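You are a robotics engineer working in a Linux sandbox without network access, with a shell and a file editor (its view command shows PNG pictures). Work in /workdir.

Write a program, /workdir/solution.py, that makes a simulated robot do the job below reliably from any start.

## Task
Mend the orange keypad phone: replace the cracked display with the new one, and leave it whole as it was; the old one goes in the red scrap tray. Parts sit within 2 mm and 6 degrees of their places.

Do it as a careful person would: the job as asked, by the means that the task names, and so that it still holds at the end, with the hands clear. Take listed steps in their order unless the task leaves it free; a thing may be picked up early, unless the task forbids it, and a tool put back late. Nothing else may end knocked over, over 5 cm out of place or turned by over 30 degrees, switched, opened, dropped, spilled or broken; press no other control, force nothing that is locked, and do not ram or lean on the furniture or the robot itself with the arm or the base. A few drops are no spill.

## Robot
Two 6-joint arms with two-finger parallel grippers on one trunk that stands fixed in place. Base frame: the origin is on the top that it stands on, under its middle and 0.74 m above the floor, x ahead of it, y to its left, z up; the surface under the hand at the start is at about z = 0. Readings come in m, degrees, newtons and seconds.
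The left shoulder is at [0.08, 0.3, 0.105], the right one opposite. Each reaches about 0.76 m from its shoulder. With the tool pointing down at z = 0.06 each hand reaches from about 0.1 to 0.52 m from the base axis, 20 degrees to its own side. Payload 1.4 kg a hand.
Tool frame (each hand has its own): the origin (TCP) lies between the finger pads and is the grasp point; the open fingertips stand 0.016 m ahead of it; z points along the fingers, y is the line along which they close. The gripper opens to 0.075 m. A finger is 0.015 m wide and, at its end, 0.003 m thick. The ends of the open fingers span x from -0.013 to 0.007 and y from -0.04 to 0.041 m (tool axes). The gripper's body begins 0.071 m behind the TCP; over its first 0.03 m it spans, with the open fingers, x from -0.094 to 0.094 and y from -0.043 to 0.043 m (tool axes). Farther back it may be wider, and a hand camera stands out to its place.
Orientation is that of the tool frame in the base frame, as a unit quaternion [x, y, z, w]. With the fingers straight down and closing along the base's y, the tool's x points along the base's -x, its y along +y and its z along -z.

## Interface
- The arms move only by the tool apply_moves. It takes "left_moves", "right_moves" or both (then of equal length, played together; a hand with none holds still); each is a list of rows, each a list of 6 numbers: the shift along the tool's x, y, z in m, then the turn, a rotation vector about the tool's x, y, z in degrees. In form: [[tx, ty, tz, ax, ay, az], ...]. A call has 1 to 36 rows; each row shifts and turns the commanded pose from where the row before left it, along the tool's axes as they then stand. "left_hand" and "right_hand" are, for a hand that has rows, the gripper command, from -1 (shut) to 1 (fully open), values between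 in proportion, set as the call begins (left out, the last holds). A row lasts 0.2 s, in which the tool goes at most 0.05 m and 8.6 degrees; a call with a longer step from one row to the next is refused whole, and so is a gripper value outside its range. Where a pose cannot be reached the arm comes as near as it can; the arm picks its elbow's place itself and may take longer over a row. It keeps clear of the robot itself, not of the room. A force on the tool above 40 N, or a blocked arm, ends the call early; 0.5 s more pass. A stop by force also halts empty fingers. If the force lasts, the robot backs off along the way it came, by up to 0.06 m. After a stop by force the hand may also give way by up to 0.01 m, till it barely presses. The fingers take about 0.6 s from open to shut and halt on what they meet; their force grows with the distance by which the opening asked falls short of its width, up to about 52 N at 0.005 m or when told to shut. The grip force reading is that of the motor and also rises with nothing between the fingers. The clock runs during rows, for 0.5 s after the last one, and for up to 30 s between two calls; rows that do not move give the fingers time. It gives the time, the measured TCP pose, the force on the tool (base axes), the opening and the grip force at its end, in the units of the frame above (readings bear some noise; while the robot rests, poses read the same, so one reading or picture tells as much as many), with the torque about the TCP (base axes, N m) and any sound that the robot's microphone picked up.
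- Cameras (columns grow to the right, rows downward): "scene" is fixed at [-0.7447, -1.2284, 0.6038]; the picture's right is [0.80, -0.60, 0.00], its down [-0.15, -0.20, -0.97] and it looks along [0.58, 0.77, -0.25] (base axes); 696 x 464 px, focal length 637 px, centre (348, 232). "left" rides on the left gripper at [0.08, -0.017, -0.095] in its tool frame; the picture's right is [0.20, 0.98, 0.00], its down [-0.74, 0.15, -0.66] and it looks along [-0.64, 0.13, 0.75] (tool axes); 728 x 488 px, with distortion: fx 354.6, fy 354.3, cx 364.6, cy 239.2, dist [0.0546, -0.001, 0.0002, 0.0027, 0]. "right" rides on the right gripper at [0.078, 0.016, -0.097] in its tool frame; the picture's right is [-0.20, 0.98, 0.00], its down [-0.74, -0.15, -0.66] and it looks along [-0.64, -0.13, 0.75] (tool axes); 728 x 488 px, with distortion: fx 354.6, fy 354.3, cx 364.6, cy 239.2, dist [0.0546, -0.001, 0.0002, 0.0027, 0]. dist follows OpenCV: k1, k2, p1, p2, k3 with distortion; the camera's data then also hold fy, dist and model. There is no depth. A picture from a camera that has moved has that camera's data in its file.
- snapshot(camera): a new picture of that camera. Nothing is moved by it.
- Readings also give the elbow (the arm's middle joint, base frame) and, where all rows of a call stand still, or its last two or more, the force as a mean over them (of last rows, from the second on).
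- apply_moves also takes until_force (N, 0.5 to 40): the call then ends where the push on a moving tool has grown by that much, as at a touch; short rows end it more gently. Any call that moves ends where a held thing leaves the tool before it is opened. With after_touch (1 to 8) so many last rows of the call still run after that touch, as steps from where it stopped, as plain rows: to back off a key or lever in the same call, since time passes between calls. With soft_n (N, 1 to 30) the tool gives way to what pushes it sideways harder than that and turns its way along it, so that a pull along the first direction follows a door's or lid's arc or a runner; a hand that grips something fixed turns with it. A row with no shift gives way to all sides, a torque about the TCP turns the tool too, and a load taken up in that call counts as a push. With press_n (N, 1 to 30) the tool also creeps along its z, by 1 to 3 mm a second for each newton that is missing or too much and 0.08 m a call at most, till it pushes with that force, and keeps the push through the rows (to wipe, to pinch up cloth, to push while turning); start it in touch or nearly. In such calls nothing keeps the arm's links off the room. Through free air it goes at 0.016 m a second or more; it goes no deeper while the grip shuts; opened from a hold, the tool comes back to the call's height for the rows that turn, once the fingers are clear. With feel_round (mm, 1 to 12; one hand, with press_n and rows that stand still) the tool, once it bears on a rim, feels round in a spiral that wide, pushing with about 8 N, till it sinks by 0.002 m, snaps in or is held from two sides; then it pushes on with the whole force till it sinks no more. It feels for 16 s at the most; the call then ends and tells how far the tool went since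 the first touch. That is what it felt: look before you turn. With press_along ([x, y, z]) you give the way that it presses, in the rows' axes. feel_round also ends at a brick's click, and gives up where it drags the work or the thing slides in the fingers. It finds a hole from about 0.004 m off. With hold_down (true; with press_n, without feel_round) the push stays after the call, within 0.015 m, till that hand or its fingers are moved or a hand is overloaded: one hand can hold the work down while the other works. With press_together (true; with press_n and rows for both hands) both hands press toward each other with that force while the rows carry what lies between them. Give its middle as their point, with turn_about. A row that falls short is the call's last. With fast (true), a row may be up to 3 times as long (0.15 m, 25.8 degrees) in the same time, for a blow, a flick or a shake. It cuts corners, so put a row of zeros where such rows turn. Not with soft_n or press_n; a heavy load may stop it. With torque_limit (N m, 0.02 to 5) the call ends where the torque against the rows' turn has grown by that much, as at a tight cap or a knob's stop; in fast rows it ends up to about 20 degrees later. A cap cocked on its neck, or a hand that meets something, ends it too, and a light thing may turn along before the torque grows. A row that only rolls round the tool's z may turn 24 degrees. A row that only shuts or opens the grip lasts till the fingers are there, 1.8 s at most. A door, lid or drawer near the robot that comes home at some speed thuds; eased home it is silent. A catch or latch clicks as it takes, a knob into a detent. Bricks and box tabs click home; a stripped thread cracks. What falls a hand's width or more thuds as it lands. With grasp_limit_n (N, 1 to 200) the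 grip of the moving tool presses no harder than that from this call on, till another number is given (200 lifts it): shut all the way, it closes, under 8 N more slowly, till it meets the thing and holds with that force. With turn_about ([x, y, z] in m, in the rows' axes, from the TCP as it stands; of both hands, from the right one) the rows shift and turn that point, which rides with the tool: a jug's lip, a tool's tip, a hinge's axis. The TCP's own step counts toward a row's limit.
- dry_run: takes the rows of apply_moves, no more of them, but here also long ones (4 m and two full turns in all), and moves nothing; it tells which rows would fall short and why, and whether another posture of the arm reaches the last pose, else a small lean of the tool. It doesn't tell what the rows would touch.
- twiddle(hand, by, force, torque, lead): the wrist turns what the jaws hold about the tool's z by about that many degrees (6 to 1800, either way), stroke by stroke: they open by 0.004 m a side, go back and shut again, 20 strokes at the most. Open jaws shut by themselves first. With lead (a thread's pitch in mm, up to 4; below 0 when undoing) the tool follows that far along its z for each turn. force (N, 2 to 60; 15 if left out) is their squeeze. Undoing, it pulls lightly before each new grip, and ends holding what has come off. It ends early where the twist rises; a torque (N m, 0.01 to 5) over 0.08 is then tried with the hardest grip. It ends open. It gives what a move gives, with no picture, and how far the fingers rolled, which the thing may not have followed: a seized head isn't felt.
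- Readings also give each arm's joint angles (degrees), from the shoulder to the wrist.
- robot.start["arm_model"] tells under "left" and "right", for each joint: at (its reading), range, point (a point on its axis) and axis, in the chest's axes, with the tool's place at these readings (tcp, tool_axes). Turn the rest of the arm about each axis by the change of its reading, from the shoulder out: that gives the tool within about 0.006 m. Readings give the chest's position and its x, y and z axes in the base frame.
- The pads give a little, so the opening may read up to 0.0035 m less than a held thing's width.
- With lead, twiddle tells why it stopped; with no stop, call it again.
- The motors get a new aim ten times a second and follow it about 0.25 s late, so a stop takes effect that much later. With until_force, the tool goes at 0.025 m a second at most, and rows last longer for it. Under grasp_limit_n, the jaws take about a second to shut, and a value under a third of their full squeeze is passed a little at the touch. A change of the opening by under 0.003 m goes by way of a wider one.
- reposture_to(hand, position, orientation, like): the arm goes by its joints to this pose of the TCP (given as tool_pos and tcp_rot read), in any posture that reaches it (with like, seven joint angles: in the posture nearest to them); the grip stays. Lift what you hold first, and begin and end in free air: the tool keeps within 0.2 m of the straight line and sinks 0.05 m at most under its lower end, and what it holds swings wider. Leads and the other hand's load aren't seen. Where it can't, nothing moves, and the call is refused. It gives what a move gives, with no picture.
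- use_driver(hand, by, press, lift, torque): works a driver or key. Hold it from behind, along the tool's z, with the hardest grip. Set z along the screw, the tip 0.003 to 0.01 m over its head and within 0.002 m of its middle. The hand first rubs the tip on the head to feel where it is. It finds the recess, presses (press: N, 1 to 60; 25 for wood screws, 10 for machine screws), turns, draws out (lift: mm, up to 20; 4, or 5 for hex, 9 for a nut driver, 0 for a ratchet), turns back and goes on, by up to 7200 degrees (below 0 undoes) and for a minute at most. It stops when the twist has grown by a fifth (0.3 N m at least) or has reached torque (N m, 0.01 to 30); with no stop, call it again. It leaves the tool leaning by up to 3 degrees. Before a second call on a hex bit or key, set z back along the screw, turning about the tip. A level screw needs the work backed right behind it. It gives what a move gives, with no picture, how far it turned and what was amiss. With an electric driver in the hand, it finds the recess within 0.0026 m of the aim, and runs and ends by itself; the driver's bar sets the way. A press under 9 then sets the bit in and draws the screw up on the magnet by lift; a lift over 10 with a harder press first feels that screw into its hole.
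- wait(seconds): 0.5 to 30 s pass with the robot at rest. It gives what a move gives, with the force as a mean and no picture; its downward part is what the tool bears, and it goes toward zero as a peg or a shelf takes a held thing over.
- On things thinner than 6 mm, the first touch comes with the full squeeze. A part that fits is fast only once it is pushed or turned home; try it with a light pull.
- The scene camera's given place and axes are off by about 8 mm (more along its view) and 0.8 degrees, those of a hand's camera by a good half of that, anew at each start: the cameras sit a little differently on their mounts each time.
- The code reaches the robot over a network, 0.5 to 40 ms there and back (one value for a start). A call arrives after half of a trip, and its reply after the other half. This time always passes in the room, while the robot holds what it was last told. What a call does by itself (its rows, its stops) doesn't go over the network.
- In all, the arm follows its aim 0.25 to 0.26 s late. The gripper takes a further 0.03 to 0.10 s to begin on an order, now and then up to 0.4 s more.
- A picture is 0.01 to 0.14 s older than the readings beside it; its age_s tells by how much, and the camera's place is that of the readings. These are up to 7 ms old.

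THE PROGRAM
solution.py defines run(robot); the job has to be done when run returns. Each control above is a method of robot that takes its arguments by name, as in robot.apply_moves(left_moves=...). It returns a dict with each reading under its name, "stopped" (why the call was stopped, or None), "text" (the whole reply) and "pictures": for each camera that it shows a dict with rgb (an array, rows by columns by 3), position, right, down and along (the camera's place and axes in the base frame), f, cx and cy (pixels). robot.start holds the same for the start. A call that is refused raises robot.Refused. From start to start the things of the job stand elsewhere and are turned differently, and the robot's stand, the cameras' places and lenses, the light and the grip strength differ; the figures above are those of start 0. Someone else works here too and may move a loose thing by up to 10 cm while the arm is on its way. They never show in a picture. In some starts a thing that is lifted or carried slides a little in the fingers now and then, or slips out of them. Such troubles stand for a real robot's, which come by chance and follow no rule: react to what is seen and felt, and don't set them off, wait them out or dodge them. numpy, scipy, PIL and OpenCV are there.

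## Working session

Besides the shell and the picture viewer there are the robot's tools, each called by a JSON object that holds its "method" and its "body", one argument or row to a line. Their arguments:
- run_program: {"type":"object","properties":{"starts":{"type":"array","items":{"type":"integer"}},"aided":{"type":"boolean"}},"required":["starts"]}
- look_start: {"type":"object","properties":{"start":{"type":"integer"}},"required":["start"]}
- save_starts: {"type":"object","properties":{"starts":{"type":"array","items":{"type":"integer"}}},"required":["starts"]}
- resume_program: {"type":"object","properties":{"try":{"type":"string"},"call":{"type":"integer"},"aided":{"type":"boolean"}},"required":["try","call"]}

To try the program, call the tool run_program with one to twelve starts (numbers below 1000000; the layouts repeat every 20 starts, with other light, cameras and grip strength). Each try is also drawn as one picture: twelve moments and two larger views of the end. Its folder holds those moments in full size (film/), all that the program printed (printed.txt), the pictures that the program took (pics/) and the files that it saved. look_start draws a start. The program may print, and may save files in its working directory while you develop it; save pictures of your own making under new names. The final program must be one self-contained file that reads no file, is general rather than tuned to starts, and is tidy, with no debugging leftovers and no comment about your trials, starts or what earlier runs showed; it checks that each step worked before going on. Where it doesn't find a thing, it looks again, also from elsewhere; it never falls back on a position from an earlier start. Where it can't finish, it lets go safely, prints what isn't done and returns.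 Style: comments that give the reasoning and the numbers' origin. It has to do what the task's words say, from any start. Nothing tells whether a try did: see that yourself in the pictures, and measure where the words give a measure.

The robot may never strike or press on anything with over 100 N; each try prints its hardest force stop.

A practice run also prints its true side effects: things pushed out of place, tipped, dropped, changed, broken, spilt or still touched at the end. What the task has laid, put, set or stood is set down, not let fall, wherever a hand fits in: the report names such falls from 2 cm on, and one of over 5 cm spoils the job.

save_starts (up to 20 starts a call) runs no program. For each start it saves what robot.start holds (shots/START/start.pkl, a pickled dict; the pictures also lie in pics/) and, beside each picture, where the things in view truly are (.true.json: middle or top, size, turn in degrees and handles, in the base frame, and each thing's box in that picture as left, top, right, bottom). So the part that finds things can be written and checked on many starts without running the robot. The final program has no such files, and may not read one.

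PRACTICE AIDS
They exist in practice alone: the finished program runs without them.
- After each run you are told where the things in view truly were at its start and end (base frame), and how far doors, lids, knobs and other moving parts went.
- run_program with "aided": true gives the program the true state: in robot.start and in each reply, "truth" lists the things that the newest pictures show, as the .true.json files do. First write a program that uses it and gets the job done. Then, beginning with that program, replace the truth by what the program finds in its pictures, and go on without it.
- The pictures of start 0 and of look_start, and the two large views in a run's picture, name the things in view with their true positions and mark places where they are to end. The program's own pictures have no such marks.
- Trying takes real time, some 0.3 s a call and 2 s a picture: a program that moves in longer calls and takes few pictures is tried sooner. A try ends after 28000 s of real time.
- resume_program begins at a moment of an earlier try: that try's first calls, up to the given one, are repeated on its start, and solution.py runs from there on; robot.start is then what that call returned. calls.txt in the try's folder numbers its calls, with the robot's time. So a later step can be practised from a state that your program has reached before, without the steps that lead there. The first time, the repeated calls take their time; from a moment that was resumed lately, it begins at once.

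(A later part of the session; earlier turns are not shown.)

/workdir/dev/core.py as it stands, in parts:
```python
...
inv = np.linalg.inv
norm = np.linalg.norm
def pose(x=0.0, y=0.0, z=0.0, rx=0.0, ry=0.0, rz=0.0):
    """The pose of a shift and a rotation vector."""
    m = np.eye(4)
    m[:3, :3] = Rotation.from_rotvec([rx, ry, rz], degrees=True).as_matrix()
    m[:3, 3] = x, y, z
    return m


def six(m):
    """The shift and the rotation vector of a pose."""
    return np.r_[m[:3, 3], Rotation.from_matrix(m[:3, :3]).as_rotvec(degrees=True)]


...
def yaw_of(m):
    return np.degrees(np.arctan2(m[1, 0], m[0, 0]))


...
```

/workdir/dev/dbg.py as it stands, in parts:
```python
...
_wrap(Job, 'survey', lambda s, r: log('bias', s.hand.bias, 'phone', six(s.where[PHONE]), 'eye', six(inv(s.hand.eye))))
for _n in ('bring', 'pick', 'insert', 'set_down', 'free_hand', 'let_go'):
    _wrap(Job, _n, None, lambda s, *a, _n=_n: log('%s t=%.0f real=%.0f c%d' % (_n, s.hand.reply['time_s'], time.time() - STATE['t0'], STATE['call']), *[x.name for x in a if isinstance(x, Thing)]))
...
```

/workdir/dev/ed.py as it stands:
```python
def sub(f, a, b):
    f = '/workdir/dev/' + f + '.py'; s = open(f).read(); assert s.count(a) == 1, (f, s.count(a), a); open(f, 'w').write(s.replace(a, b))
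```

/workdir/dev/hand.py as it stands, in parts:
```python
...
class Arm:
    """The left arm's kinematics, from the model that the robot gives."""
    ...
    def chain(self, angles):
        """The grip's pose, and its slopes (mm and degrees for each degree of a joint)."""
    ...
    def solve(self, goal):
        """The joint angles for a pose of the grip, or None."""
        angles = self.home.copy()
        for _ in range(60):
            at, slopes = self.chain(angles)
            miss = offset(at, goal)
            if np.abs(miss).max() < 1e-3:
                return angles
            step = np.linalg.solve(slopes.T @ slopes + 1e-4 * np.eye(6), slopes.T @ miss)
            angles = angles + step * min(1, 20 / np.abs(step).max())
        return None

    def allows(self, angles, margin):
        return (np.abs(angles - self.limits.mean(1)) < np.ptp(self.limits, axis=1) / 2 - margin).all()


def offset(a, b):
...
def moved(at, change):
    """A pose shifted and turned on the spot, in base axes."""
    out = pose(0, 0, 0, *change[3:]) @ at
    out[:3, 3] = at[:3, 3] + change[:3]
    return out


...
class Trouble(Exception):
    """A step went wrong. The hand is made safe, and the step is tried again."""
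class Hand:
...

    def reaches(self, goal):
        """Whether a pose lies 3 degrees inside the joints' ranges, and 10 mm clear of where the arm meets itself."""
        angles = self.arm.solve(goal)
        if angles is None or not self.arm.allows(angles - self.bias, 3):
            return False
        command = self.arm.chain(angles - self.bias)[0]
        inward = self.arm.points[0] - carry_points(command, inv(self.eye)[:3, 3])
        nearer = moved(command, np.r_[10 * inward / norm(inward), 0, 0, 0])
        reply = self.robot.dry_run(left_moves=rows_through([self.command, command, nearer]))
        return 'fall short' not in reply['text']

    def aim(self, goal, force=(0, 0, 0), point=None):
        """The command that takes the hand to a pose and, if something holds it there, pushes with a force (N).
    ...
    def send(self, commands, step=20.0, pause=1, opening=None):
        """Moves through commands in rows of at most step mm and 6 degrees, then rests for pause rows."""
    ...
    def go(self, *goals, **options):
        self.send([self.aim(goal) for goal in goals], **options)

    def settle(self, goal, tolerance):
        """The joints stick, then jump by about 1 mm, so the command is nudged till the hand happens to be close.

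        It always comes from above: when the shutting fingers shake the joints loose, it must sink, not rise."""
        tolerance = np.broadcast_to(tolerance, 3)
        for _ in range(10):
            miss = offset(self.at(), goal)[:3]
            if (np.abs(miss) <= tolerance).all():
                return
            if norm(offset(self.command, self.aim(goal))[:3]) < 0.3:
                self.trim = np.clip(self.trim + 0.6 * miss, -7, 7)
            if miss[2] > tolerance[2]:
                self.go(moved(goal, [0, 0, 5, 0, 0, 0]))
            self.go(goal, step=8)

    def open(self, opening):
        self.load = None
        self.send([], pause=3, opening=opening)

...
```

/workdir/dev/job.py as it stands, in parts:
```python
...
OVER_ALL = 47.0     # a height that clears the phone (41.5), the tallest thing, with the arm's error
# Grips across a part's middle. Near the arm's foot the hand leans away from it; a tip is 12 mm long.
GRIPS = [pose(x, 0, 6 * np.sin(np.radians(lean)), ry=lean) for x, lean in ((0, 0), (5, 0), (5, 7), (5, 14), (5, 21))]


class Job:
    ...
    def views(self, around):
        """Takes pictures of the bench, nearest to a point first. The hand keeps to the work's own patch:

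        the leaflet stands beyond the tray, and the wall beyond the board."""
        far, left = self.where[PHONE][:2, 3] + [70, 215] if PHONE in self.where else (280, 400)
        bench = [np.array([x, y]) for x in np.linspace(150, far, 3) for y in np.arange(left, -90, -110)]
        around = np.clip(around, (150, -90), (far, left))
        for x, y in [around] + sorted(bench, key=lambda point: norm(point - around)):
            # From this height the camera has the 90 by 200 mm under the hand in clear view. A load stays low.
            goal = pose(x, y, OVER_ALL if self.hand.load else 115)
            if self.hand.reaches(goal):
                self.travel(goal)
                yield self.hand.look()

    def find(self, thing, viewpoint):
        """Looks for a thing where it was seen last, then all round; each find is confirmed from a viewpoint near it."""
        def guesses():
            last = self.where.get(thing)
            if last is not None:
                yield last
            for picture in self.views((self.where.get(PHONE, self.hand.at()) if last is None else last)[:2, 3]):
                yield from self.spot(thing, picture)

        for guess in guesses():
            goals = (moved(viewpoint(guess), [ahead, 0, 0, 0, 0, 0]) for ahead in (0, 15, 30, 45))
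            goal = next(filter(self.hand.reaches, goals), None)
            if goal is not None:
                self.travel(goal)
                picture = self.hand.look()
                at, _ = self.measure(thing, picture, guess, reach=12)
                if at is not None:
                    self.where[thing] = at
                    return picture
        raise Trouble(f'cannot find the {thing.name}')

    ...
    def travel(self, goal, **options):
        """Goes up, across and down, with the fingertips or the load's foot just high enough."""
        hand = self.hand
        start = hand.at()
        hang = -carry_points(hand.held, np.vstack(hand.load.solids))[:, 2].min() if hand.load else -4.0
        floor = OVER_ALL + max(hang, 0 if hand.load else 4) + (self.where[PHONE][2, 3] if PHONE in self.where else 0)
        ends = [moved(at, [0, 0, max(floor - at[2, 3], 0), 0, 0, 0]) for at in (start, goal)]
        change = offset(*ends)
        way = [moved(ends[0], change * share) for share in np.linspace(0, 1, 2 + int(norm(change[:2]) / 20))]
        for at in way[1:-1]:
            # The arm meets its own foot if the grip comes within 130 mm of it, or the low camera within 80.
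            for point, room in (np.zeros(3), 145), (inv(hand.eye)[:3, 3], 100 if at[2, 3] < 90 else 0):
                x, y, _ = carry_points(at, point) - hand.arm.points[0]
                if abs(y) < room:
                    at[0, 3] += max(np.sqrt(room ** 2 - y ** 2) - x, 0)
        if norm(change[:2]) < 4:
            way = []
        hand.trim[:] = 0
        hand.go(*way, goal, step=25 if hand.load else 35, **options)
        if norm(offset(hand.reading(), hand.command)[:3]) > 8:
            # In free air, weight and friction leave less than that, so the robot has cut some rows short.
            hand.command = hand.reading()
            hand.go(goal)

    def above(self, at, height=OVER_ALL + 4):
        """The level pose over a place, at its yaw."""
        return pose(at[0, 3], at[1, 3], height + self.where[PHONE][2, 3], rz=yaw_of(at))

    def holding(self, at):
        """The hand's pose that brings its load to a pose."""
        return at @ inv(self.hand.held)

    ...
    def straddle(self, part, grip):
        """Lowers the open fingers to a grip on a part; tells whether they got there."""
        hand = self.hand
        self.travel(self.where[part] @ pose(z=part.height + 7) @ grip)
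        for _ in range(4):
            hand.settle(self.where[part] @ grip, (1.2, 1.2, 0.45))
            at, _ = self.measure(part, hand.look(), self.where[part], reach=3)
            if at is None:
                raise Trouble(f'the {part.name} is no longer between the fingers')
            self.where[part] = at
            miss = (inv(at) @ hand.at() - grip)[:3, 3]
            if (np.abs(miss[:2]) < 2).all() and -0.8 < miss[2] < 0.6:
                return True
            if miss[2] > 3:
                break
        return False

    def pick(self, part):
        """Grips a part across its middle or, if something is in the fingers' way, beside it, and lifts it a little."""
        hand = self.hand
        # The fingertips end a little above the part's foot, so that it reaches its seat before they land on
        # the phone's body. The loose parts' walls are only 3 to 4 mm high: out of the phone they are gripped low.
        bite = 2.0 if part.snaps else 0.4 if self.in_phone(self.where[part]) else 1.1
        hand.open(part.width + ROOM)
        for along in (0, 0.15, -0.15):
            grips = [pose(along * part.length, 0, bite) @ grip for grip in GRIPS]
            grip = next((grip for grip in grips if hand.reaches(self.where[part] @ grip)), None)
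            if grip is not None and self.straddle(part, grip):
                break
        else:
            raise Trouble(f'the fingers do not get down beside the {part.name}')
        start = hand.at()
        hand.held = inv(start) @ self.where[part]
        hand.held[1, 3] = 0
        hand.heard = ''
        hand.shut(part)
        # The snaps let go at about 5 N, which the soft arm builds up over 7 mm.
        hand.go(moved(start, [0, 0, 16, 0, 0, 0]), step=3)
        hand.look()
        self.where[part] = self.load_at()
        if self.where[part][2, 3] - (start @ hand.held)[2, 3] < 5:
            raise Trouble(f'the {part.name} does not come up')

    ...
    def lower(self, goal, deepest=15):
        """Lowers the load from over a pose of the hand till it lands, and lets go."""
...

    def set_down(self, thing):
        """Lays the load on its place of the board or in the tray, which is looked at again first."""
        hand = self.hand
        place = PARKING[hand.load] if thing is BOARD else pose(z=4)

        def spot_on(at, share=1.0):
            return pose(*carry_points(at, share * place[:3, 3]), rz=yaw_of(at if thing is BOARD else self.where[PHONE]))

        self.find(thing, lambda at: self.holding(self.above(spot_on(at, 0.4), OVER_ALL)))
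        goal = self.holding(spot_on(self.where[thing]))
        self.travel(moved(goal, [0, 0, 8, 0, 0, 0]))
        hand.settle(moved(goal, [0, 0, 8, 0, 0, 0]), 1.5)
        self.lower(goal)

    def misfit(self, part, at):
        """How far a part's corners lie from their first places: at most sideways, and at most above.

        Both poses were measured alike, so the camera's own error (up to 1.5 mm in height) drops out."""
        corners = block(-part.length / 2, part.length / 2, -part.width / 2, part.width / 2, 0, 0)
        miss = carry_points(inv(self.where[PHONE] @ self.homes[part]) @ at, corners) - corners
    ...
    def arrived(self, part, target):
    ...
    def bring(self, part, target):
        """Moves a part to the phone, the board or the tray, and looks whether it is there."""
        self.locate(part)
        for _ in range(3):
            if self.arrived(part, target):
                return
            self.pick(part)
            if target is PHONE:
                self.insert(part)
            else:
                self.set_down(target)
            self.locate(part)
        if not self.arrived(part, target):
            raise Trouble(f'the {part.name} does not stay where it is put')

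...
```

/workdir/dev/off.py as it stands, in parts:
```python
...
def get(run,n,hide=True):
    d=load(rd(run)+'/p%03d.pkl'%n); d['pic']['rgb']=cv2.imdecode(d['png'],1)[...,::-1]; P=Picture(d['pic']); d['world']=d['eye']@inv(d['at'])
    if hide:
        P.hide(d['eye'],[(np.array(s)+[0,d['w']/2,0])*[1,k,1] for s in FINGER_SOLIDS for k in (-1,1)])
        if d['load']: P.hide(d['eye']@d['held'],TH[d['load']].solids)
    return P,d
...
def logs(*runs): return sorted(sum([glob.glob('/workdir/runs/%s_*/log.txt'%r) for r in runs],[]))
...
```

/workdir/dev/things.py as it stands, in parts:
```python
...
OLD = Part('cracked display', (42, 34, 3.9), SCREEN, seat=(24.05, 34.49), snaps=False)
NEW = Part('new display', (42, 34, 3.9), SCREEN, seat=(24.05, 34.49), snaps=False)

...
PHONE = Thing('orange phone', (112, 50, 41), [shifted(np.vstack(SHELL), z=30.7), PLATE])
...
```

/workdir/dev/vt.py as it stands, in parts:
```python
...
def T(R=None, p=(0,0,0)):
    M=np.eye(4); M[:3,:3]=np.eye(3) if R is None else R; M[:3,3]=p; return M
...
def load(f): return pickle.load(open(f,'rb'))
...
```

```bash
cd /workdir; cat dev/pert.py; python3 dev/pert.py 026 027 028 030 031 | cut -c1-170 | head -40; cat > /tmp/b.py <<'E'
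exec(open('/workdir/dev/off.py').read())
np.set_printoptions(precision=1,suppress=True,linewidth=200)
for f in logs('026','027','028','030','031'):
    last=None; step=''
    for l in open(f):
        if l.startswith(('pick','insert','set_down')): step=l.strip()
        if l.startswith('pick'): last=None
        if 'misfit' in l or 'heard' in l and 'snap' in l: last=None
        m=re.match(r'  p(\d+) held \S+ \[(.*)\]',l)
        if m:
            v=np.array(m[2].split(),float)
            if last is not None and (np.abs(v-last)[:3].max()>1.5 or np.abs(v-last)[3:].max()>2.5): print(f.split('/')[3],step,'p'+m[1],last,v)
            last=v
E
python3 /tmp/b.py | head -30
```

```text
import re,glob,sys,numpy as np
np.set_printoptions(precision=1,suppress=True,linewidth=200)
def arr(s): return np.array(s.split(),float)
for f in sorted(sum([glob.glob('/workdir/runs/%s_*/log.txt'%r) for r in sys.argv[1:]],[])):
    last=None; step=''; out=[]
    for l in open(f):
        if l.startswith('bring'): step=' '.join(l.split()[4:])
        if l.startswith('  shut'): last=None
        if ' held ' in l:
            h=arr(re.findall(r'\[(.*?)\]',l)[-1])
            if last is not None and (np.abs(h-last)>[1.0,.8,1.0,2,2.5,2]).any(): out.append('%s %s slid %s'%(step,l.split()[0],h-last))
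            last=h
        if ' measure ' in l and step and 'None' in l: out.append(step+' '+l.strip()[:70])
    if out: print('==',f.split('/')[3]); print('\n'.join(out[:8]))
== 026_start5
cracked display scrap tray p27 measure scrap tray 0.70/0.55 guess [  70.  -147.9   -2.5    1. ] N
cracked display scrap tray p28 measure scrap tray 0.50/0.36 guess [  79.3 -162.3   -2.5  -91.6] N
cracked display scrap tray p28 measure scrap tray 0.50/0.36 guess [  81.  -163.1   -2.5   84.4] N
cracked display scrap tray p28 measure scrap tray 0.49/0.36 guess [  47.4 -150.3   -2.5   -3.6] N
cracked display scrap tray p29 measure scrap tray 0.72/0.56 guess [  71.2 -151.8    0.4   -0.1] N
cracked display scrap tray p30 measure scrap tray 0.49/0.36 guess [  79.2 -167.3   -2.5  -91.6] N
cracked display scrap tray p30 measure scrap tray 0.49/0.36 guess [  81.  -163.1   -2.5   84.4] N
cracked display scrap tray p30 measure scrap tray 0.47/0.33 guess [  65.6 -148.2   -2.5   12.4] N
== 027_start24
cracked display scrap tray p26 measure scrap tray 0.70/0.54 guess [  70.5 -155.3   -4.4    0.2] N
cracked display scrap tray p27 measure scrap tray 0.43/0.34 guess [  79.9 -165.5   -2.4  -90.3] N
cracked display scrap tray p27 measure scrap tray 0.43/0.34 guess [  81.2 -164.1   -2.4   85.7] N
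cracked display scrap tray p28 measure scrap tray 0.70/0.55 guess [  72.1 -152.4    0.5   -0. ] N
cracked display scrap tray p29 measure scrap tray 0.70/0.53 guess [  67.9 -152.4    0.5   -0.2] N
cracked display scrap tray p30 measure scrap tray 0.47/0.36 guess [  82.9 -163.5   -2.4  -90.3] N
cracked display scrap tray p30 measure scrap tray 0.49/0.36 guess [  81.7 -163.    -2.4   85.7] N
== 027_start26
retainer orange phone p41 slid [-0.4  0.4 -3.6  0.6 10.7  0.8]
retainer orange phone p42 slid [ 0.8  0.  -2.1  0.2  1.3  0.1]
retainer orange phone p43 slid [-1.1 -0.1  6.3  0.2 -6.6 -0.3]
retainer orange phone p49 slid [ 0.3  0.  -0.1 -0.2  3.1 -0.3]
retainer orange phone p57 slid [-1.3  0.3 -1.3  0.1  5.6  0.8]
retainer orange phone p58 slid [ 2.1 -0.1  0.5  0.1 -4.  -0.2]
retainer orange phone p59 slid [-1.1 -0.1  1.3  0.2  0.9 -0.3]
retainer orange phone p64 slid [-0.2  0.   0.7 -0.3  2.6  0.2]
== 027_start29
cracked display scrap tray p25 measure scrap tray 0.61/0.47 guess [  64.1 -151.8   -0.7   -1.7] N
cracked display scrap tray p26 measure scrap tray 0.61/0.50 guess [  73.5 -152.7   -3.1   -1.6] N
cracked display scrap tray p26 measure scrap tray 0.48/0.28 guess [  65.2 -163.8   -3.1  -89.6] N
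cracked display scrap tray p26 measure scrap tray 0.49/0.27 guess [  63.7 -163.    -3.1   86.4] N
cracked display scrap tray p26 measure scrap tray 0.71/0.33 guess [246.8 -86.4  -3.1   6.4] None 
cracked display scrap tray p27 measure scrap tray 0.42/0.21 guess [  56.2 -164.1   -3.1   78.4] N
cracked display scrap tray p28 measure scrap tray 0.61/0.43 guess [  70.9 -166.4  -10.4   90.2] N
cracked display scrap tray p29 measure scrap tray 0.58/0.41 guess [  69.7 -165.7   -9.   -89.8] N
== 027_start30
front cover orange phone p44 measure front cover 0.30/0.30 guess [-16.6 219.9   4.9   1.5] None
front cover orange phone p45 measure front cover 0.58/0.54 guess [  8.6 179.1   5.6 179.5] None
front cover orange phone p45 measure front cover 0.45/0.35 guess [-43.1 178.8   5.6  -4.5] None
== 028_start26
027_start26 insert t=197 real=375 c164 retainer p42 [-1.8  0.3 -1.7 -0.7 10.8  1.1] [-1.   0.3 -3.8 -0.5 12.1  1.2]
027_start26 insert t=327 real=562 c252 retainer p57 [-1.2  0.   1.1 -0.1  0.2 -0. ] [-2.5  0.3 -0.2  0.   5.8  0.8]
027_start26 insert t=327 real=562 c252 retainer p58 [-2.5  0.3 -0.2  0.   5.8  0.8] [-0.4  0.2  0.3  0.1  1.8  0.6]
027_start26 insert t=327 real=562 c252 retainer p64 [-1.7  0.1  2.  -0.7  2.5  0.4] [-1.9  0.1  2.7 -1.   5.1  0.6]Traceback (most recent call last):
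  File "/workdir/dev/pert.py", line 10, in <module>
    h=arr(re.findall(r'\[(.*?)\]',l)[-1])
          ~~~~~~~~~~~~~~~~~~~~~~~~~~^^^^
IndexError: list index out of range
```

```bash
cd /workdir; cat > /tmp/b.py <<'E'
exec(open('/workdir/dev/off.py').read())
np.set_printoptions(precision=1,suppress=True,linewidth=200)
for f in logs('028','030','031'):
    out=[]; L=open(f).read().split('\n')
    for i,l in enumerate(L):
        if l.startswith('pick') and 'new display' in l:
            for k in range(i,min(i+14,len(L))):
                if 'measure' in L[k] and 'hand [' in L[k] and not out: hz=L[k].split('hand [')[1].strip(']').split()[2]
                m=re.match(r'  p(\d+) held \S+ \[(.*)\]',L[k])
                if m: out.append(np.array(m[2].split(),float)[[2,3,4]])
                if len(out)==2: break
            break
    g=[float(l.split(']')[2].split()[1]) for l in open(f.replace('log','moves')) if ' -1.0 [' in l]
    print(f.split('/')[3],hz,*out,'%.0f'%np.median(g))
E
python3 /tmp/b.py
```

```text
028_start26 0.9 [-0.6  0.8  1.8] [-0.9  1.1  1.7] 54
028_start32 1.4 [-0.7 -0.  -0.2] [-0.3  0.1  0.2] 53
028_start33 1.1 [-0.8 -0.4 -0.1] [-0.  -0.4  0.5] 52
028_start34 1.3 [-0.9  0.5 -0.2] [-0.8  0.5 -0.2] 54
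028_start35 1.1 50
028_start36 1.4 [-1.   0.3  0.2] [-1.5  0.3 -0. ] 52
028_start37 1.2 [-1.3 -0.1  0.5] [-1.2 -0.   0.5] 59
028_start39 1.3 [-1.4  0.4  0.5] [-1.4  0.5  0.3] 52
028_start40 0.8 [-0.5 -0.4  0.4] [-0.7 -0.3  0.3] 52
028_start42 1.2 [-1.4 -0.   0. ] [-1.1  0.2  0.2] 56
028_start43 1.3 [-1.5 -0.4  0.1] [-1.5 -0.3  0.1] 60
028_start45 1.1 [-1.  -0.6 -0.1] [-0.9 -0.9  0. ] 50
030_start1012 1.1 53
030_start104 1.5 [-1.6  0.1  0.3] [-1.4  0.2  0.4] 51
030_start1118 1.1 [-1.1 -0.1 -0.3] [-1.2 -0.  -0.4] 55
030_start1206 0.7 [-0.3  0.   0.2] [-0.2  0.1  0.2] 54
030_start207 1.6 [-1.   0.1  0.1] [-0.6  0.1  0.5] 50
030_start309 0.8 [-0.8 -0.2  0.5] [-1.3 -0.1  0.2] 52
030_start410 0.4 [-0.2 -0.7  0. ] [ 0.2 -0.6  0.5] 50
030_start513 0.4 [-0.3  0.2 -0. ] [0.4 0.3 0.5] 52
030_start615 1.2 [-0.9 -0.2  0.1] [-0.5 -0.1  0.5] 50
030_start716 1. [-0.5 -0.2 -0. ] [-0.3 -0.2  0.3] 52
030_start817 0.9 [-1.1  0.1 -0. ] [-1.1  0.2 -0.2] 59
030_start919 1.1 [-1.2 -0.2 -0.2] [-1.  -0.   0.1] 52
031_start1012 1.1 53
031_start1300 1.1 [-0.8  0.  -0.3] [-0.1  0.1  0.2] 52
031_start1401 0.7 [-0.7 -0.3  0.3] [-0.2 -0.1  0.5] 58
031_start1502 1.3 [-1.5 -0.1  0.2] [-1.1 -0.   0.5] 56
031_start1603 0.9 [-1.  -0.1 -0.2] [-1.1 -0.  -0.3] 60
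031_start1705 1.6 [-1.6  0.2  0. ] [-1.8  0.1 -0.1] 50
031_start1808 0.5 [-0.4 -0.3  0.4] [-0.3 -0.3  0.5] 60
031_start1911 0.7 [-0.9 -0.2  0.3] [-0.3 -0.3  0.6] 54
031_start2014 1.2 [-0.9  0.4  0.2] [-1.   0.5  0.1] 54
031_start2112 1.2 53
031_start2216 0.7 [-0.6  0.   0. ] [-0.6  0.1  0.2] 52
031_start2318 1.2 [-1.3 -0.3  0. ] [-1.3 -0.3  0.1] 55
```

```bash
cd /workdir; ls runs/031_start1502/film | tr '\n' ' '; python3 - <<'E'
import cv2,glob,numpy as np
fs=sorted(glob.glob('/workdir/runs/031_start1502/film/*'))
ims=[cv2.imread(f) for f in fs]; print([i.shape for i in ims][:3])
cv2.imwrite('/workdir/v/m.jpg',np.hstack([ims[4],ims[-1]]) if ims[4].shape==ims[-1].shape else ims[4])
E
cat shots/2/pics/*scene.true.json 2>/dev/null | python3 -c "
import json,sys
d=json.load(sys.stdin)
for t in (d if isinstance(d,list) else d.get('things',d)): print(str(t)[:200])" | head -30
```

```text
00_0s.png 01_41s.png 02_62s.png 03_98s.png 04_142s.png 05_204s.png 06_259s.png 07_362s.png 08_508s.png 09_663s.png 10_736s.png 11_849s.png [(400, 640, 3), (400, 640, 3), (400, 640, 3)]
{'name': 'new display', 'centre': [0.165, 0.096, 0.016], 'size': [0.034, 0.042, 0.004], 'yaw': -107.0, 'tilt': 0, 'foot_top_z': [0.014, 0.018], 'box': [327, 317, 357, 339]}
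{'name': 'white key mat', 'centre': [0.234, 0.188, 0.038], 'size': [0.036, 0.044, 0.007], 'yaw': -90.0, 'tilt': 0, 'foot_top_z': [0.035, 0.042], 'box': [337, 257, 365, 276]}
{'name': 'green keypad phone body', 'centre': [0.258, 0.188, 0.031], 'size': [0.046, 0.108, 0.01], 'yaw': -90.0, 'tilt': 0, 'foot_top_z': [0.026, 0.037], 'box': [340, 265, 393, 285]}
{'name': 'orange front cover', 'centre': [0.258, 0.188, 0.036], 'size': [0.05, 0.112, 0.01], 'yaw': -90.0, 'tilt': 0, 'foot_top_z': [0.031, 0.041], 'box': [330, 243, 396, 284]}
{'name': 'cracked display', 'centre': [0.282, 0.188, 0.036], 'size': [0.034, 0.042, 0.004], 'yaw': -90.0, 'tilt': 0, 'foot_top_z': [0.034, 0.039], 'box': [364, 248, 388, 265]}
{'name': 'scrap tray', 'top': [0.328, 0.038, 0.004], 'size': [0.104, 0.084], 'yaw': -90.0}
{'name': 'phone rebuild leaflet', 'centre': [0.527, -0.352, 0.133], 'size': [0.42, 0.193, 0.265], 'yaw': -90.0, 'tilt': 0, 'foot_top_z': [0.0, 0.265], 'box': [589, 219, 696, 464]}
{'name': 'keypad phone leaflet', 'centre': [0.538, 0.23, 0.133], 'size': [0.42, 0.193, 0.265], 'yaw': -90.0, 'tilt': 0, 'foot_top_z': [0.0, 0.265], 'box': [378, 40, 614, 302]}
{'name': 'stripped grey chassis', 'centre': [0.273, -0.352, 0.027], 'size': [0.055, 0.115, 0.006], 'yaw': -90.0, 'tilt': 0, 'foot_top_z': [0.024, 0.03]}
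{'name': 'beige parts board', 'centre': [0.258, 0.348, 0.007], 'size': [0.16, 0.15, 0.014], 'yaw': -90.0, 'tilt': 0, 'foot_top_z': [0.0, 0.014], 'box': [270, 187, 375, 262]}
{'name': 'teal logic board', 'centre': [0.313, -0.141, 0.016], 'size': [0.049, 0.054, 0.004], 'yaw': -90.0, 'tilt': 0, 'foot_top_z': [0.014, 0.018], 'box': [498, 383, 519, 424]}
{'name': 'white parts board', 'centre': [0.273, -0.187, 0.007], 'size': [0.17, 0.17, 0.014], 'yaw': -90.0, 'tilt': 0, 'foot_top_z': [0.0, 0.014], 'box': [422, 375, 591, 464]}
{'name': 'square camera module', 'centre': [0.259, -0.179, 0.018], 'size': [0.012, 0.012, 0.008], 'yaw': -90.0, 'tilt': 0, 'foot_top_z': [0.014, 0.022], 'box': [489, 433, 501, 445]}
{'name': 'blue earphone socket', 'centre': [0.259, -0.131, 0.017], 'size': [0.009, 0.014, 0.005], 'yaw': -90.0, 'tilt': 0, 'foot_top_z': [0.014, 0.019], 'box': [468, 408, 480, 418]}
{'name': 'green port board', 'centre': [0.213, -0.145, 0.016], 'size': [0.024, 0.012, 0.005], 'yaw': -90.0, 'tilt': 0, 'foot_top_z': [0.014, 0.019], 'box': [445, 427, 462, 444]}
{'name': 'grey parts board', 'centre': [0.273, -0.517, 0.009], 'size': [0.17, 0.2, 0.018], 'yaw': -90.0, 'tilt': 0, 'foot_top_z': [0.0, 0.018]}
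```

View /workdir/v/m.jpg

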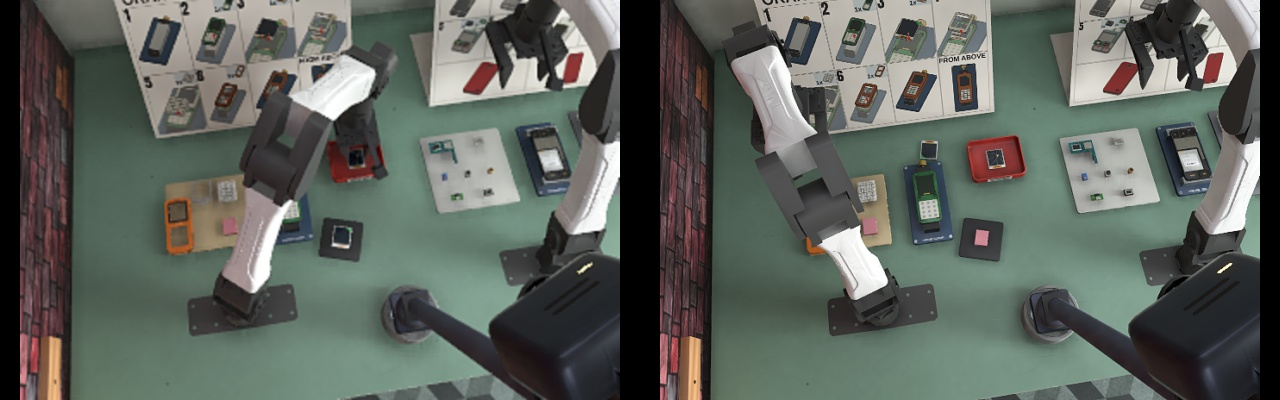

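```bash
cd /workdir; cat > /tmp/a.py <<'E'
exec(open('/workdir/dev/off.py').read())
import pickle,json
np.set_printoptions(precision=0,suppress=True,linewidth=200)
for k in range(20):
    s=pickle.load(open('/workdir/shots/%d/start.pkl'%k,'rb')); A=Arm(s); T={}
    for f in glob.glob('/workdir/shots/%d/pics/*.true.json'%k):
        d=json.load(open(f))
        for t in (d if isinstance(d,list) else d.get('things',d)): T[t['name']]=t
    n=T.get('new display'); t=T.get('scrap tray'); o=''
    if n:
        x,y=np.array(n['centre'][:2])*1000; g=pose(x,y,51,rz=n['yaw']+90); o+='new %4d %4d yaw %3d bearing %4d q %s'%(x,y,n['yaw']+90,np.degrees(np.arctan2(y-A.points[0][1],x-A.points[0][0])),A.solve(g))
    if t:
        x,y=np.array(t['top'][:2])*1000; o+='  tray %4d %4d q %s'%(x,y,A.solve(pose(x,y,51)))
    print(k,o,A.points[0] if k==0 else '')
E
python3 /tmp/a.py
```

```text
0 new  157   71 yaw   4 bearing  -67 q [ 58.   1. 117.  62.  90.  62.]  tray  278   38 q [45. 23. 90. 67. 90. 45.] [ 60. 300.  64.]
1 new  199  208 yaw -14 bearing  -33 q [ 29. -12. 129.  63.  90.  15.]  tray  361  193 q [17. 21. 93. 66. 90. 17.] 
2 new  165   96 yaw -17 bearing  -62 q [ 56.  -0. 118.  62.  90.  39.]  tray  328   38 q [40. 31. 78. 71. 90. 40.] 
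3 new  149  200 yaw  -9 bearing  -48 q [ 39. -22. 135.  66.  90.  30.]  tray  328  138 q [27. 19. 96. 65. 90. 27.] 
4 new  193  126 yaw  10 bearing  -52 q [ 43.  -5. 123.  62.  90.  53.]  tray  378   88 q [30. 34. 73. 73. 90. 30.] 
5 new  128  148 yaw -13 bearing  -65 q [ 55. -15. 131.  64.  90.  42.]  tray  278   88 q [ 39.  16. 100.  64.  90.  39.] 
6 new  248   11 yaw  21 bearing  -56 q [50. 20. 95. 66. 90. 71.]  tray  378   38 q [36. 42. 61. 77. 90. 36.] 
7 new  198  114 yaw  -4 bearing  -53 q [ 46.  -0. 118.  62.  90.  42.]  tray  378   88 q [30. 34. 73. 73. 90. 30.] 
8 new  146  183 yaw -25 bearing  -53 q [ 47. -18. 133.  65.  90.  22.]  tray  322  167 q [ 23.  15. 101.  64.  90.  23.] 
9 new  262   59 yaw -25 bearing  -50 q [47. 19. 95. 66. 90. 22.]  tray  378   88 q [30. 34. 73. 73. 90. 30.] 
10 new  186   41 yaw -28 bearing  -64 q [ 59.  13. 103.  64.  90.  31.]  tray  328   38 q [40. 31. 78. 71. 90. 40.] 
11 new  207  -12 yaw  10 bearing  -64 q [58. 20. 94. 66. 90. 68.]  tray  328   38 q [40. 31. 78. 71. 90. 40.] 
12 new  257   83 yaw  27 bearing  -47 q [ 40.   9. 108.  63.  90.  67.]  tray  378   38 q [36. 42. 61. 77. 90. 36.] 
13 new  201   46 yaw   5 bearing  -60 q [ 53.  10. 107.  63.  90.  58.]  tray  328   38 q [40. 31. 78. 71. 90. 40.] 
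14 new  255  128 yaw  17 bearing  -41 q [ 34.   5. 113.  62.  90.  51.]  tray  378  138 q [24. 29. 82. 69. 90. 24.] 
15 new  225  126 yaw   9 bearing  -46 q [ 38.   1. 117.  62.  90.  47.]  tray  378   88 q [30. 34. 73. 73. 90. 30.] 
16 new  149   57 yaw -30 bearing  -69 q [ 64.   7. 111.  62.  90.  34.]  tray  328   38 q [40. 31. 78. 71. 90. 40.] 
17 new  207   83 yaw   2 bearing  -55 q [ 48.   5. 113.  62.  90.  50.] 
18 new  188  247 yaw  -8 bearing  -22 q [ 19. -19. 134.  65.  90.  11.]  tray  363  241 q [10. 19. 96. 65. 90. 10.] 
19 new  199  172 yaw  -5 bearing  -42 q [ 36.  -8. 126.  63.  90.  31.]  tray  323  182 q [ 21.  14. 102.  64.  90.  21.] 
```

```bash
cd /workdir; cat > /tmp/a.py <<'E'
exec(open('/workdir/dev/off.py').read())
import pickle,json
np.set_printoptions(precision=2,suppress=True,linewidth=200)
s=pickle.load(open('/workdir/shots/0/start.pkl','rb')); A=Arm(s); print(A.points,A.axes,A.home,six(A.grip))
q=A.solve(pose(157,71,51)); print(q,six(A.chain(q)[0]))
E
python3 /tmp/a.py
```

```text
[[ 59.9 300.2  64.2]
 [ 79.9 300.  105.1]
 [195.9 299.3 342.3]
 [447.1 297.6 364.6]
 [484.9 297.4 289.7]
 [444.5 297.5 255.3]] [[ 0.    0.   -1.  ]
 [ 0.01  1.    0.  ]
 [ 0.01  1.    0.  ]
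 [ 0.01  1.    0.  ]
 [ 1.   -0.01 -0.02]
 [ 0.02  0.    1.  ]] [ 0.38 26.06 72.63 82.66 89.75  0.35] [395.93 296.94 109.83  -0.24   1.35  -0.03]
[ 58.18   1.17 116.87  61.96  90.    58.18] [157.  71.  51.  -0.   0.  -0.]
```

```bash
cd /workdir; cat > /tmp/e.py <<'E'
exec(open('/workdir/dev/ed.py').read())
sub('hand','''    def allows(self, angles, margin):
        return (np.abs(angles - self.limits.mean(1)) < np.ptp(self.limits, axis=1) / 2 - margin).all()

''','')
sub('hand','''        return None


def offset''','''        return None


def offset''')
sub('hand','''    def reaches(self, goal):
        """Whether a pose lies 3 degrees inside the joints' ranges, and 10 mm clear of where the arm meets itself."""
        angles = self.arm.solve(goal)
        if angles is None or not self.arm.allows(angles - self.bias, 3):
            return False
        command = self.arm.chain(angles - self.bias)[0]
''','''    def in_range(self, goal):
        """Whether a pose lies 3 degrees inside the joints' ranges."""
        angles, (low, high) = self.arm.solve(goal), self.arm.limits.T + self.bias
        return angles is not None and ((low + 3 < angles) & (angles < high - 3)).all()

    def eased(self, goal):
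        """Far out, the wrist can't bend enough to point straight down; there the hand leans outward as it must."""
        x, y, _ = goal[:3, 3] - self.arm.points[0]
        goals = (moved(goal, np.r_[0, 0, 0, y, -x, 0] * lean / np.hypot(x, y)) for lean in range(0, 25, 3))
        return next(filter(self.in_range, goals), goal)

    def reaches(self, goal):
        """Whether a pose is in range, and 10 mm clear of where the arm meets itself."""
        if not self.in_range(goal):
            return False
        command = self.arm.chain(self.arm.solve(goal) - self.bias)[0]
''')
sub('hand','''self.send([self.aim(goal) for goal in goals], **options)''','''self.send([self.aim(self.eased(goal)) for goal in goals], **options)''')
sub('hand','''if norm(offset(self.command, self.aim(goal))[:3]) < 0.3:''','''if norm(offset(self.command, self.aim(self.eased(goal)))[:3]) < 0.3:''')
sub('job','''# Grips across a part's middle. Near the arm's foot the hand leans away from it; a tip is 12 mm long.
GRIPS = [pose(x, 0, 6 * np.sin(np.radians(lean)), ry=lean) for x, lean in ((0, 0), (5, 0), (5, 7), (5, 14), (5, 21))]
''','''# Grips across a part's middle. The hand leans away from the arm's foot when near it, and toward it when far out;
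# it then stands higher, since a fingertip is 12 mm long.
GRIPS = [pose(x, 0, 6 * np.sin(np.radians(abs(lean))), ry=lean)
         for x, lean in ((0, 0), (5, 0), (5, 7), (5, 14), (5, 21), (0, -7), (0, -14), (0, -21))]
''')
sub('job','''            goal = pose(x, y, OVER_ALL if self.hand.load else 115)
''','''            goal = self.hand.eased(pose(x, y, OVER_ALL if self.hand.load else 115))
''')
sub('job','''            goals = (moved(viewpoint(guess), [ahead, 0, 0, 0, 0, 0]) for ahead in (0, 15, 30, 45))
''','''            goals = (self.hand.eased(moved(viewpoint(guess), [ahead, 0, 0, 0, 0, turn]))
                     for turn in (0, 180) for ahead in (0, 15, 30, 45))
''')
sub('job','''        change = offset(*ends)
        way = [moved(ends[0], change * share) for share in np.linspace(0, 1, 2 + int(norm(change[:2]) / 20))]
''','''        # The wrist can't roll through a yaw of 180, even where that is the shorter way.
        swing = np.r_[np.zeros(5), yaw_of(goal) - yaw_of(start)]
        change = offset(ends[0], moved(ends[1], -swing))
        length = max(norm(change[:2]), norm(swing) / 3)
        way = [moved(moved(ends[0], change * share), swing * share) for share in np.linspace(0, 1, 2 + int(length / 20))]
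''')
sub('job','''        if norm(change[:2]) < 4:
            way = []
        hand.trim[:] = 0
        hand.go(*way, goal, step''','''        hand.trim[:] = 0
        hand.go(*(way if length > 4 else []), goal, step''')
sub('job','''        for along in (0, 0.15, -0.15):
            grips = [pose(along * part.length, 0, bite) @ grip for grip in GRIPS]
''','''        # The hand stands over the part facing its way or, if the wrist doesn't roll that far, the other way.
        turn = 0 if abs(yaw_of(inv(hand.at()) @ self.where[part])) < 90 else 180
        for along in (0, 0.15, -0.15):
            grips = [pose(along * part.length, 0, bite, rz=turn) @ grip for grip in GRIPS]
''')
sub('job','''        self.find(thing, lambda at: self.holding(self.above(spot_on(at, 0.4), OVER_ALL)))
        goal = self.holding(spot_on(self.where[thing]))
        self.travel(moved(goal, [0, 0, 8, 0, 0, 0]))
        hand.settle(moved(goal, [0, 0, 8, 0, 0, 0]), 1.5)
        self.lower(goal)
''','''        self.find(thing, lambda at: self.holding(self.above(spot_on(at, 0.4), OVER_ALL)))
        self.lay(spot_on(self.where[thing]))

    def turn_round(self, at):
        """Lays a part that is held the wrong way round back where it lay, turned so that both ways are in reach."""
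        for turn in sorted(range(-120, 121, 15), key=abs):
            place = pose(*at[:3, 3], rz=yaw_of(at) + turn)
            if all(self.hand.reaches(goal) for goal in (self.holding(place), place @ pose(rz=10), place @ pose(rz=-10))):
                return self.lay(place)
        raise Trouble(f'cannot turn the {self.hand.load.name} round')
''')
sub('job','''    def set_down(self, thing):''','''    def lay(self, at):
        goal = self.hand.eased(self.holding(at))
        self.travel(moved(goal, [0, 0, 8, 0, 0, 0]))
        self.hand.settle(moved(goal, [0, 0, 8, 0, 0, 0]), 1.5)
        self.lower(goal)

    def set_down(self, thing):''')
sub('job','''        for _ in range(3):
            if self.arrived(part, target):
                return
            self.pick(part)
            if target is PHONE:
''','''        for _ in range(4):
            if self.arrived(part, target):
                return
            at = self.where[part]
            self.pick(part)
            if abs(yaw_of(self.hand.held)) > 90:
                self.turn_round(at)
            elif target is PHONE:
''')
sub('dbg',"'free_hand', 'let_go')","'free_hand', 'let_go', 'turn_round')")
E
python3 /tmp/e.py; sed -n 40,48p dev/hand.py; grep -n "miss = (inv(at) @ hand.at() - grip)" dev/job.py; dev/mk.sh
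```

```text
        """The joint angles for a pose of the grip, or None."""
        angles = self.home.copy()
        for _ in range(60):
            at, slopes = self.chain(angles)
            miss = offset(at, goal)
            if np.abs(miss).max() < 1e-3:
                return angles
            step = np.linalg.solve(slopes.T @ slopes + 1e-4 * np.eye(6), slopes.T @ miss)
            angles = angles + step * min(1, 20 / np.abs(step).max())
229:            miss = (inv(at) @ hand.at() - grip)[:3, 3]
```

{"method": "run_program", "body": {
  "starts": [1012,2112,1502,1006]
}}

```text
start 1012: the program ran to its end; ended at 285 s after 254 calls; force stops 0; side effects: none; picture: runs/032_start1012/film.png
truly, at the start (base frame, m): new display middle [0.257, 0.083, 0.016], turned -63.0 degrees; white key mat middle [0.284, 0.188, 0.038], turned -90.0 degrees; green keypad phone body middle [0.308, 0.188, 0.031], turned -90.0 degrees; orange front cover middle [0.308, 0.188, 0.036], turned -90.0 degrees; cracked display middle [0.332, 0.188, 0.036], turned -90.0 degrees; scrap tray top [0.378, 0.038, 0.004], turned -90.0 degrees; stripped grey chassis middle [0.323, -0.352, 0.027], turned -90.0 degrees; silver shield cover middle [0.379, -0.221, 0.013], turned -90.0 degrees; beige parts board middle [0.308, 0.348, 0.007], turned -90.0 degrees; round gold buzzer motor middle [0.309, -0.227, 0.016], turned -90.0 degrees; white parts board middle [0.323, -0.187, 0.007], turned -90.0 degrees; phone rebuild leaflet middle [0.577, -0.352, 0.133], turned -90.0 degrees; teal logic board middle [0.363, -0.141, 0.016], turned -90.0 degrees; keypad phone leaflet middle [0.589, 0.188, 0.133], turned -93.0 degrees; green port board middle [0.263, -0.145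, 0.016], turned -90.0 degrees; grey parts board middle [0.323, -0.517, 0.009], turned -90.0 degrees
truly, at the end (base frame, m): new display middle [0.332, 0.188, 0.036], turned -90.0 degrees; white key mat middle [0.284, 0.188, 0.038], turned -90.0 degrees; green keypad phone body middle [0.308, 0.188, 0.031], turned -90.0 degrees; steel display retainer middle [0.329, 0.188, 0.037], turned -90.0 degrees; orange front cover middle [0.308, 0.188, 0.036], turned -90.0 degrees; cracked display middle [0.38, 0.037, 0.006], turned -90.0 degrees; scrap tray top [0.378, 0.038, 0.004], turned -90.0 degrees; stripped grey chassis middle [0.323, -0.352, 0.027], turned -90.0 degrees; silver shield cover middle [0.379, -0.221, 0.013], turned -90.0 degrees; round gold buzzer motor middle [0.309, -0.227, 0.016], turned -90.0 degrees; black spares board middle [0.257, 0.083, 0.007], turned -63.0 degrees; white parts board middle [0.323, -0.187, 0.007], turned -90.0 degrees; phone rebuild leaflet middle [0.577, -0.352, 0.133], turned -90.0 degrees; teal logic board middle [0.363, -0.141, 0.016], turned -90.0 degrees; beige parts board middle [0.308, 0.348, 0.007], turned -90.0 degrees; red scrap tray middle [0.378, 0.038, 0.01], turned -90.0 degrees
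Done: the phone has its new display, and the cracked one lies in the scrap tray.

start 2112: the program ran to its end; ended at 308 s after 272 calls; force stops 0; side effects: none; picture: runs/032_start2112/film.png
truly, at the start (base frame, m): new display middle [0.257, 0.083, 0.016], turned -63.0 degrees; white key mat middle [0.284, 0.188, 0.038], turned -90.0 degrees; orange front cover middle [0.308, 0.188, 0.036], turned -90.0 degrees; cracked display middle [0.332, 0.188, 0.036], turned -90.0 degrees; scrap tray top [0.378, 0.038, 0.004], turned -90.0 degrees; stripped grey chassis middle [0.323, -0.352, 0.027], turned -90.0 degrees; silver shield cover middle [0.379, -0.221, 0.013], turned -90.0 degrees; beige parts board middle [0.308, 0.348, 0.007], turned -90.0 degrees; white parts board middle [0.323, -0.187, 0.007], turned -90.0 degrees; phone rebuild leaflet middle [0.577, -0.352, 0.133], turned -90.0 degrees; teal logic board middle [0.363, -0.141, 0.016], turned -90.0 degrees; black ringer speaker middle [0.263, -0.209, 0.016], turned -90.0 degrees; keypad phone leaflet middle [0.589, 0.188, 0.133], turned -93.0 degrees; green port board middle [0.263, -0.145, 0.016], turned -90.0 degrees; grey parts board middle [0.323, -0.517, 0.009], turned -90.0 degrees; black spares board middle [0.257, 0.083, 0.007], turned -63.0 degrees
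truly, at the end (base frame, m): new display middle [0.332, 0.188, 0.036], turned -89.0 degrees; white key mat middle [0.284, 0.188, 0.038], turned -90.0 degrees; steel display retainer middle [0.329, 0.188, 0.037], turned -90.0 degrees; orange front cover middle [0.308, 0.188, 0.036], turned -90.0 degrees; cracked display middle [0.378, 0.039, 0.006], turned -90.0 degrees; scrap tray top [0.378, 0.038, 0.004], turned -90.0 degrees; stripped grey chassis middle [0.323, -0.352, 0.027], turned -90.0 degrees; silver shield cover middle [0.379, -0.221, 0.013], turned -90.0 degrees; black spares board middle [0.257, 0.083, 0.007], turned -63.0 degrees; white parts board middle [0.323, -0.187, 0.007], turned -90.0 degrees; phone rebuild leaflet middle [0.577, -0.352, 0.133], turned -90.0 degrees; teal logic board middle [0.363, -0.141, 0.016], turned -90.0 degrees; beige parts board middle [0.308, 0.348, 0.007], turned -90.0 degrees; black ringer speaker middle [0.263, -0.209, 0.016], turned -90.0 degrees; red scrap tray middle [0.378, 0.038, 0.01], turned -90.0 degrees; green port board middle [0.263, -0.145, 0.016], turned -90.0 degrees
the new display slipped out of the fingers; trying again
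Done: the phone has its new display, and the cracked one lies in the scrap tray.

start 1502: the program ran to its end; ended at 313 s after 268 calls; force stops 0; side effects: none; picture: runs/032_start1502/film.png
truly, at the start (base frame, m): new display middle [0.165, 0.096, 0.016], turned -107.0 degrees; white key mat middle [0.234, 0.188, 0.038], turned -90.0 degrees; orange front cover middle [0.258, 0.188, 0.036], turned -90.0 degrees; cracked display middle [0.282, 0.188, 0.036], turned -90.0 degrees; scrap tray top [0.328, 0.038, 0.004], turned -90.0 degrees; phone rebuild leaflet middle [0.527, -0.352, 0.133], turned -90.0 degrees; silver shield cover middle [0.329, -0.221, 0.013], turned -90.0 degrees; keypad phone leaflet middle [0.538, 0.23, 0.133], turned -90.0 degrees; stripped grey chassis middle [0.273, -0.352, 0.027], turned -90.0 degrees; beige parts board middle [0.258, 0.348, 0.007], turned -90.0 degrees; round gold buzzer motor middle [0.259, -0.227, 0.016], turned -90.0 degrees; teal logic board middle [0.313, -0.141, 0.016], turned -90.0 degrees; white parts board middle [0.273, -0.187, 0.007], turned -90.0 degrees; square camera module middle [0.259, -0.179, 0.018], turned -90.0 degrees; black ringer speaker middle [0.213, -0.209, 0.016], turned -90.0 degrees; blue earphone socket middle [0.259, -0.131, 0.017], turned -90.0 degrees
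truly, at the end (base frame, m): new display middle [0.282, 0.188, 0.036], turned -90.0 degrees; white key mat middle [0.234, 0.188, 0.038], turned -89.0 degrees; steel display retainer middle [0.279, 0.188, 0.037], turned -90.0 degrees; orange front cover middle [0.258, 0.188, 0.036], turned -90.0 degrees; cracked display middle [0.329, 0.038, 0.006], turned -90.0 degrees; scrap tray top [0.328, 0.038, 0.004], turned -90.0 degrees; phone rebuild leaflet middle [0.527, -0.352, 0.133], turned -90.0 degrees; silver shield cover middle [0.329, -0.221, 0.013], turned -90.0 degrees; stripped grey chassis middle [0.273, -0.352, 0.027], turned -90.0 degrees; black spares board middle [0.165, 0.096, 0.007], turned -107.0 degrees; round gold buzzer motor middle [0.259, -0.227, 0.016], turned -90.0 degrees; beige parts board middle [0.258, 0.348, 0.007], turned -90.0 degrees; red scrap tray middle [0.328, 0.038, 0.01], turned -90.0 degrees; teal logic board middle [0.313, -0.141, 0.016], turned -90.0 degrees; white parts board middle [0.273, -0.187, 0.007], turned -90.0 degrees; square camera module middle [0.259, -0.179, 0.018], turned -90.0 degrees
the new display slipped out of the fingers; trying again
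Done: the phone has its new display, and the cracked one lies in the scrap tray.

start 1006: the program ran to its end; ended at 286 s after 246 calls; force stops 0; side effects: none; picture: runs/032_start1006/film.png
truly, at the start (base frame, m): new display middle [0.248, 0.011, 0.016], turned -69.0 degrees; white key mat middle [0.284, 0.188, 0.038], turned -90.0 degrees; green keypad phone body middle [0.308, 0.188, 0.031], turned -90.0 degrees; orange front cover middle [0.308, 0.188, 0.036], turned -90.0 degrees; cracked display middle [0.332, 0.188, 0.036], turned -90.0 degrees; scrap tray top [0.378, 0.038, 0.004], turned -90.0 degrees; silver shield cover middle [0.379, -0.221, 0.013], turned -90.0 degrees; stripped grey chassis middle [0.323, -0.352, 0.027], turned -90.0 degrees; beige parts board middle [0.308, 0.348, 0.007], turned -90.0 degrees; round gold buzzer motor middle [0.309, -0.227, 0.016], turned -90.0 degrees; white parts board middle [0.323, -0.187, 0.007], turned -90.0 degrees; phone rebuild leaflet middle [0.577, -0.352, 0.133], turned -90.0 degrees; teal logic board middle [0.363, -0.141, 0.016], turned -90.0 degrees; black ringer speaker middle [0.263, -0.209, 0.016], turned -90.0 degrees; keypad phone leaflet middle [0.58, 0.111, 0.133], turned -80.0 degrees; grey parts board middle [0.323, -0.517, 0.009], turned -90.0 degrees
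truly, at the end (base frame, m): new display middle [0.332, 0.188, 0.036], turned -90.0 degrees; white key mat middle [0.284, 0.188, 0.038], turned -89.0 degrees; green keypad phone body middle [0.308, 0.188, 0.031], turned -90.0 degrees; steel display retainer middle [0.329, 0.188, 0.037], turned -90.0 degrees; orange front cover middle [0.308, 0.188, 0.036], turned -90.0 degrees; cracked display middle [0.379, 0.036, 0.006], turned -90.0 degrees; scrap tray top [0.378, 0.038, 0.004], turned -90.0 degrees; stripped grey chassis middle [0.323, -0.352, 0.027], turned -90.0 degrees; silver shield cover middle [0.379, -0.221, 0.013], turned -90.0 degrees; round gold buzzer motor middle [0.309, -0.227, 0.016], turned -90.0 degrees; white parts board middle [0.323, -0.187, 0.007], turned -90.0 degrees; phone rebuild leaflet middle [0.577, -0.352, 0.133], turned -90.0 degrees; teal logic board middle [0.363, -0.141, 0.016], turned -90.0 degrees; beige parts board middle [0.308, 0.348, 0.007], turned -90.0 degrees; black ringer speaker middle [0.263, -0.209, 0.016], turned -90.0 degrees; red scrap tray middle [0.378, 0.038, 0.01], turned -90.0 degrees
Done: the phone has its new display, and the cracked one lies in the scrap tray.
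```

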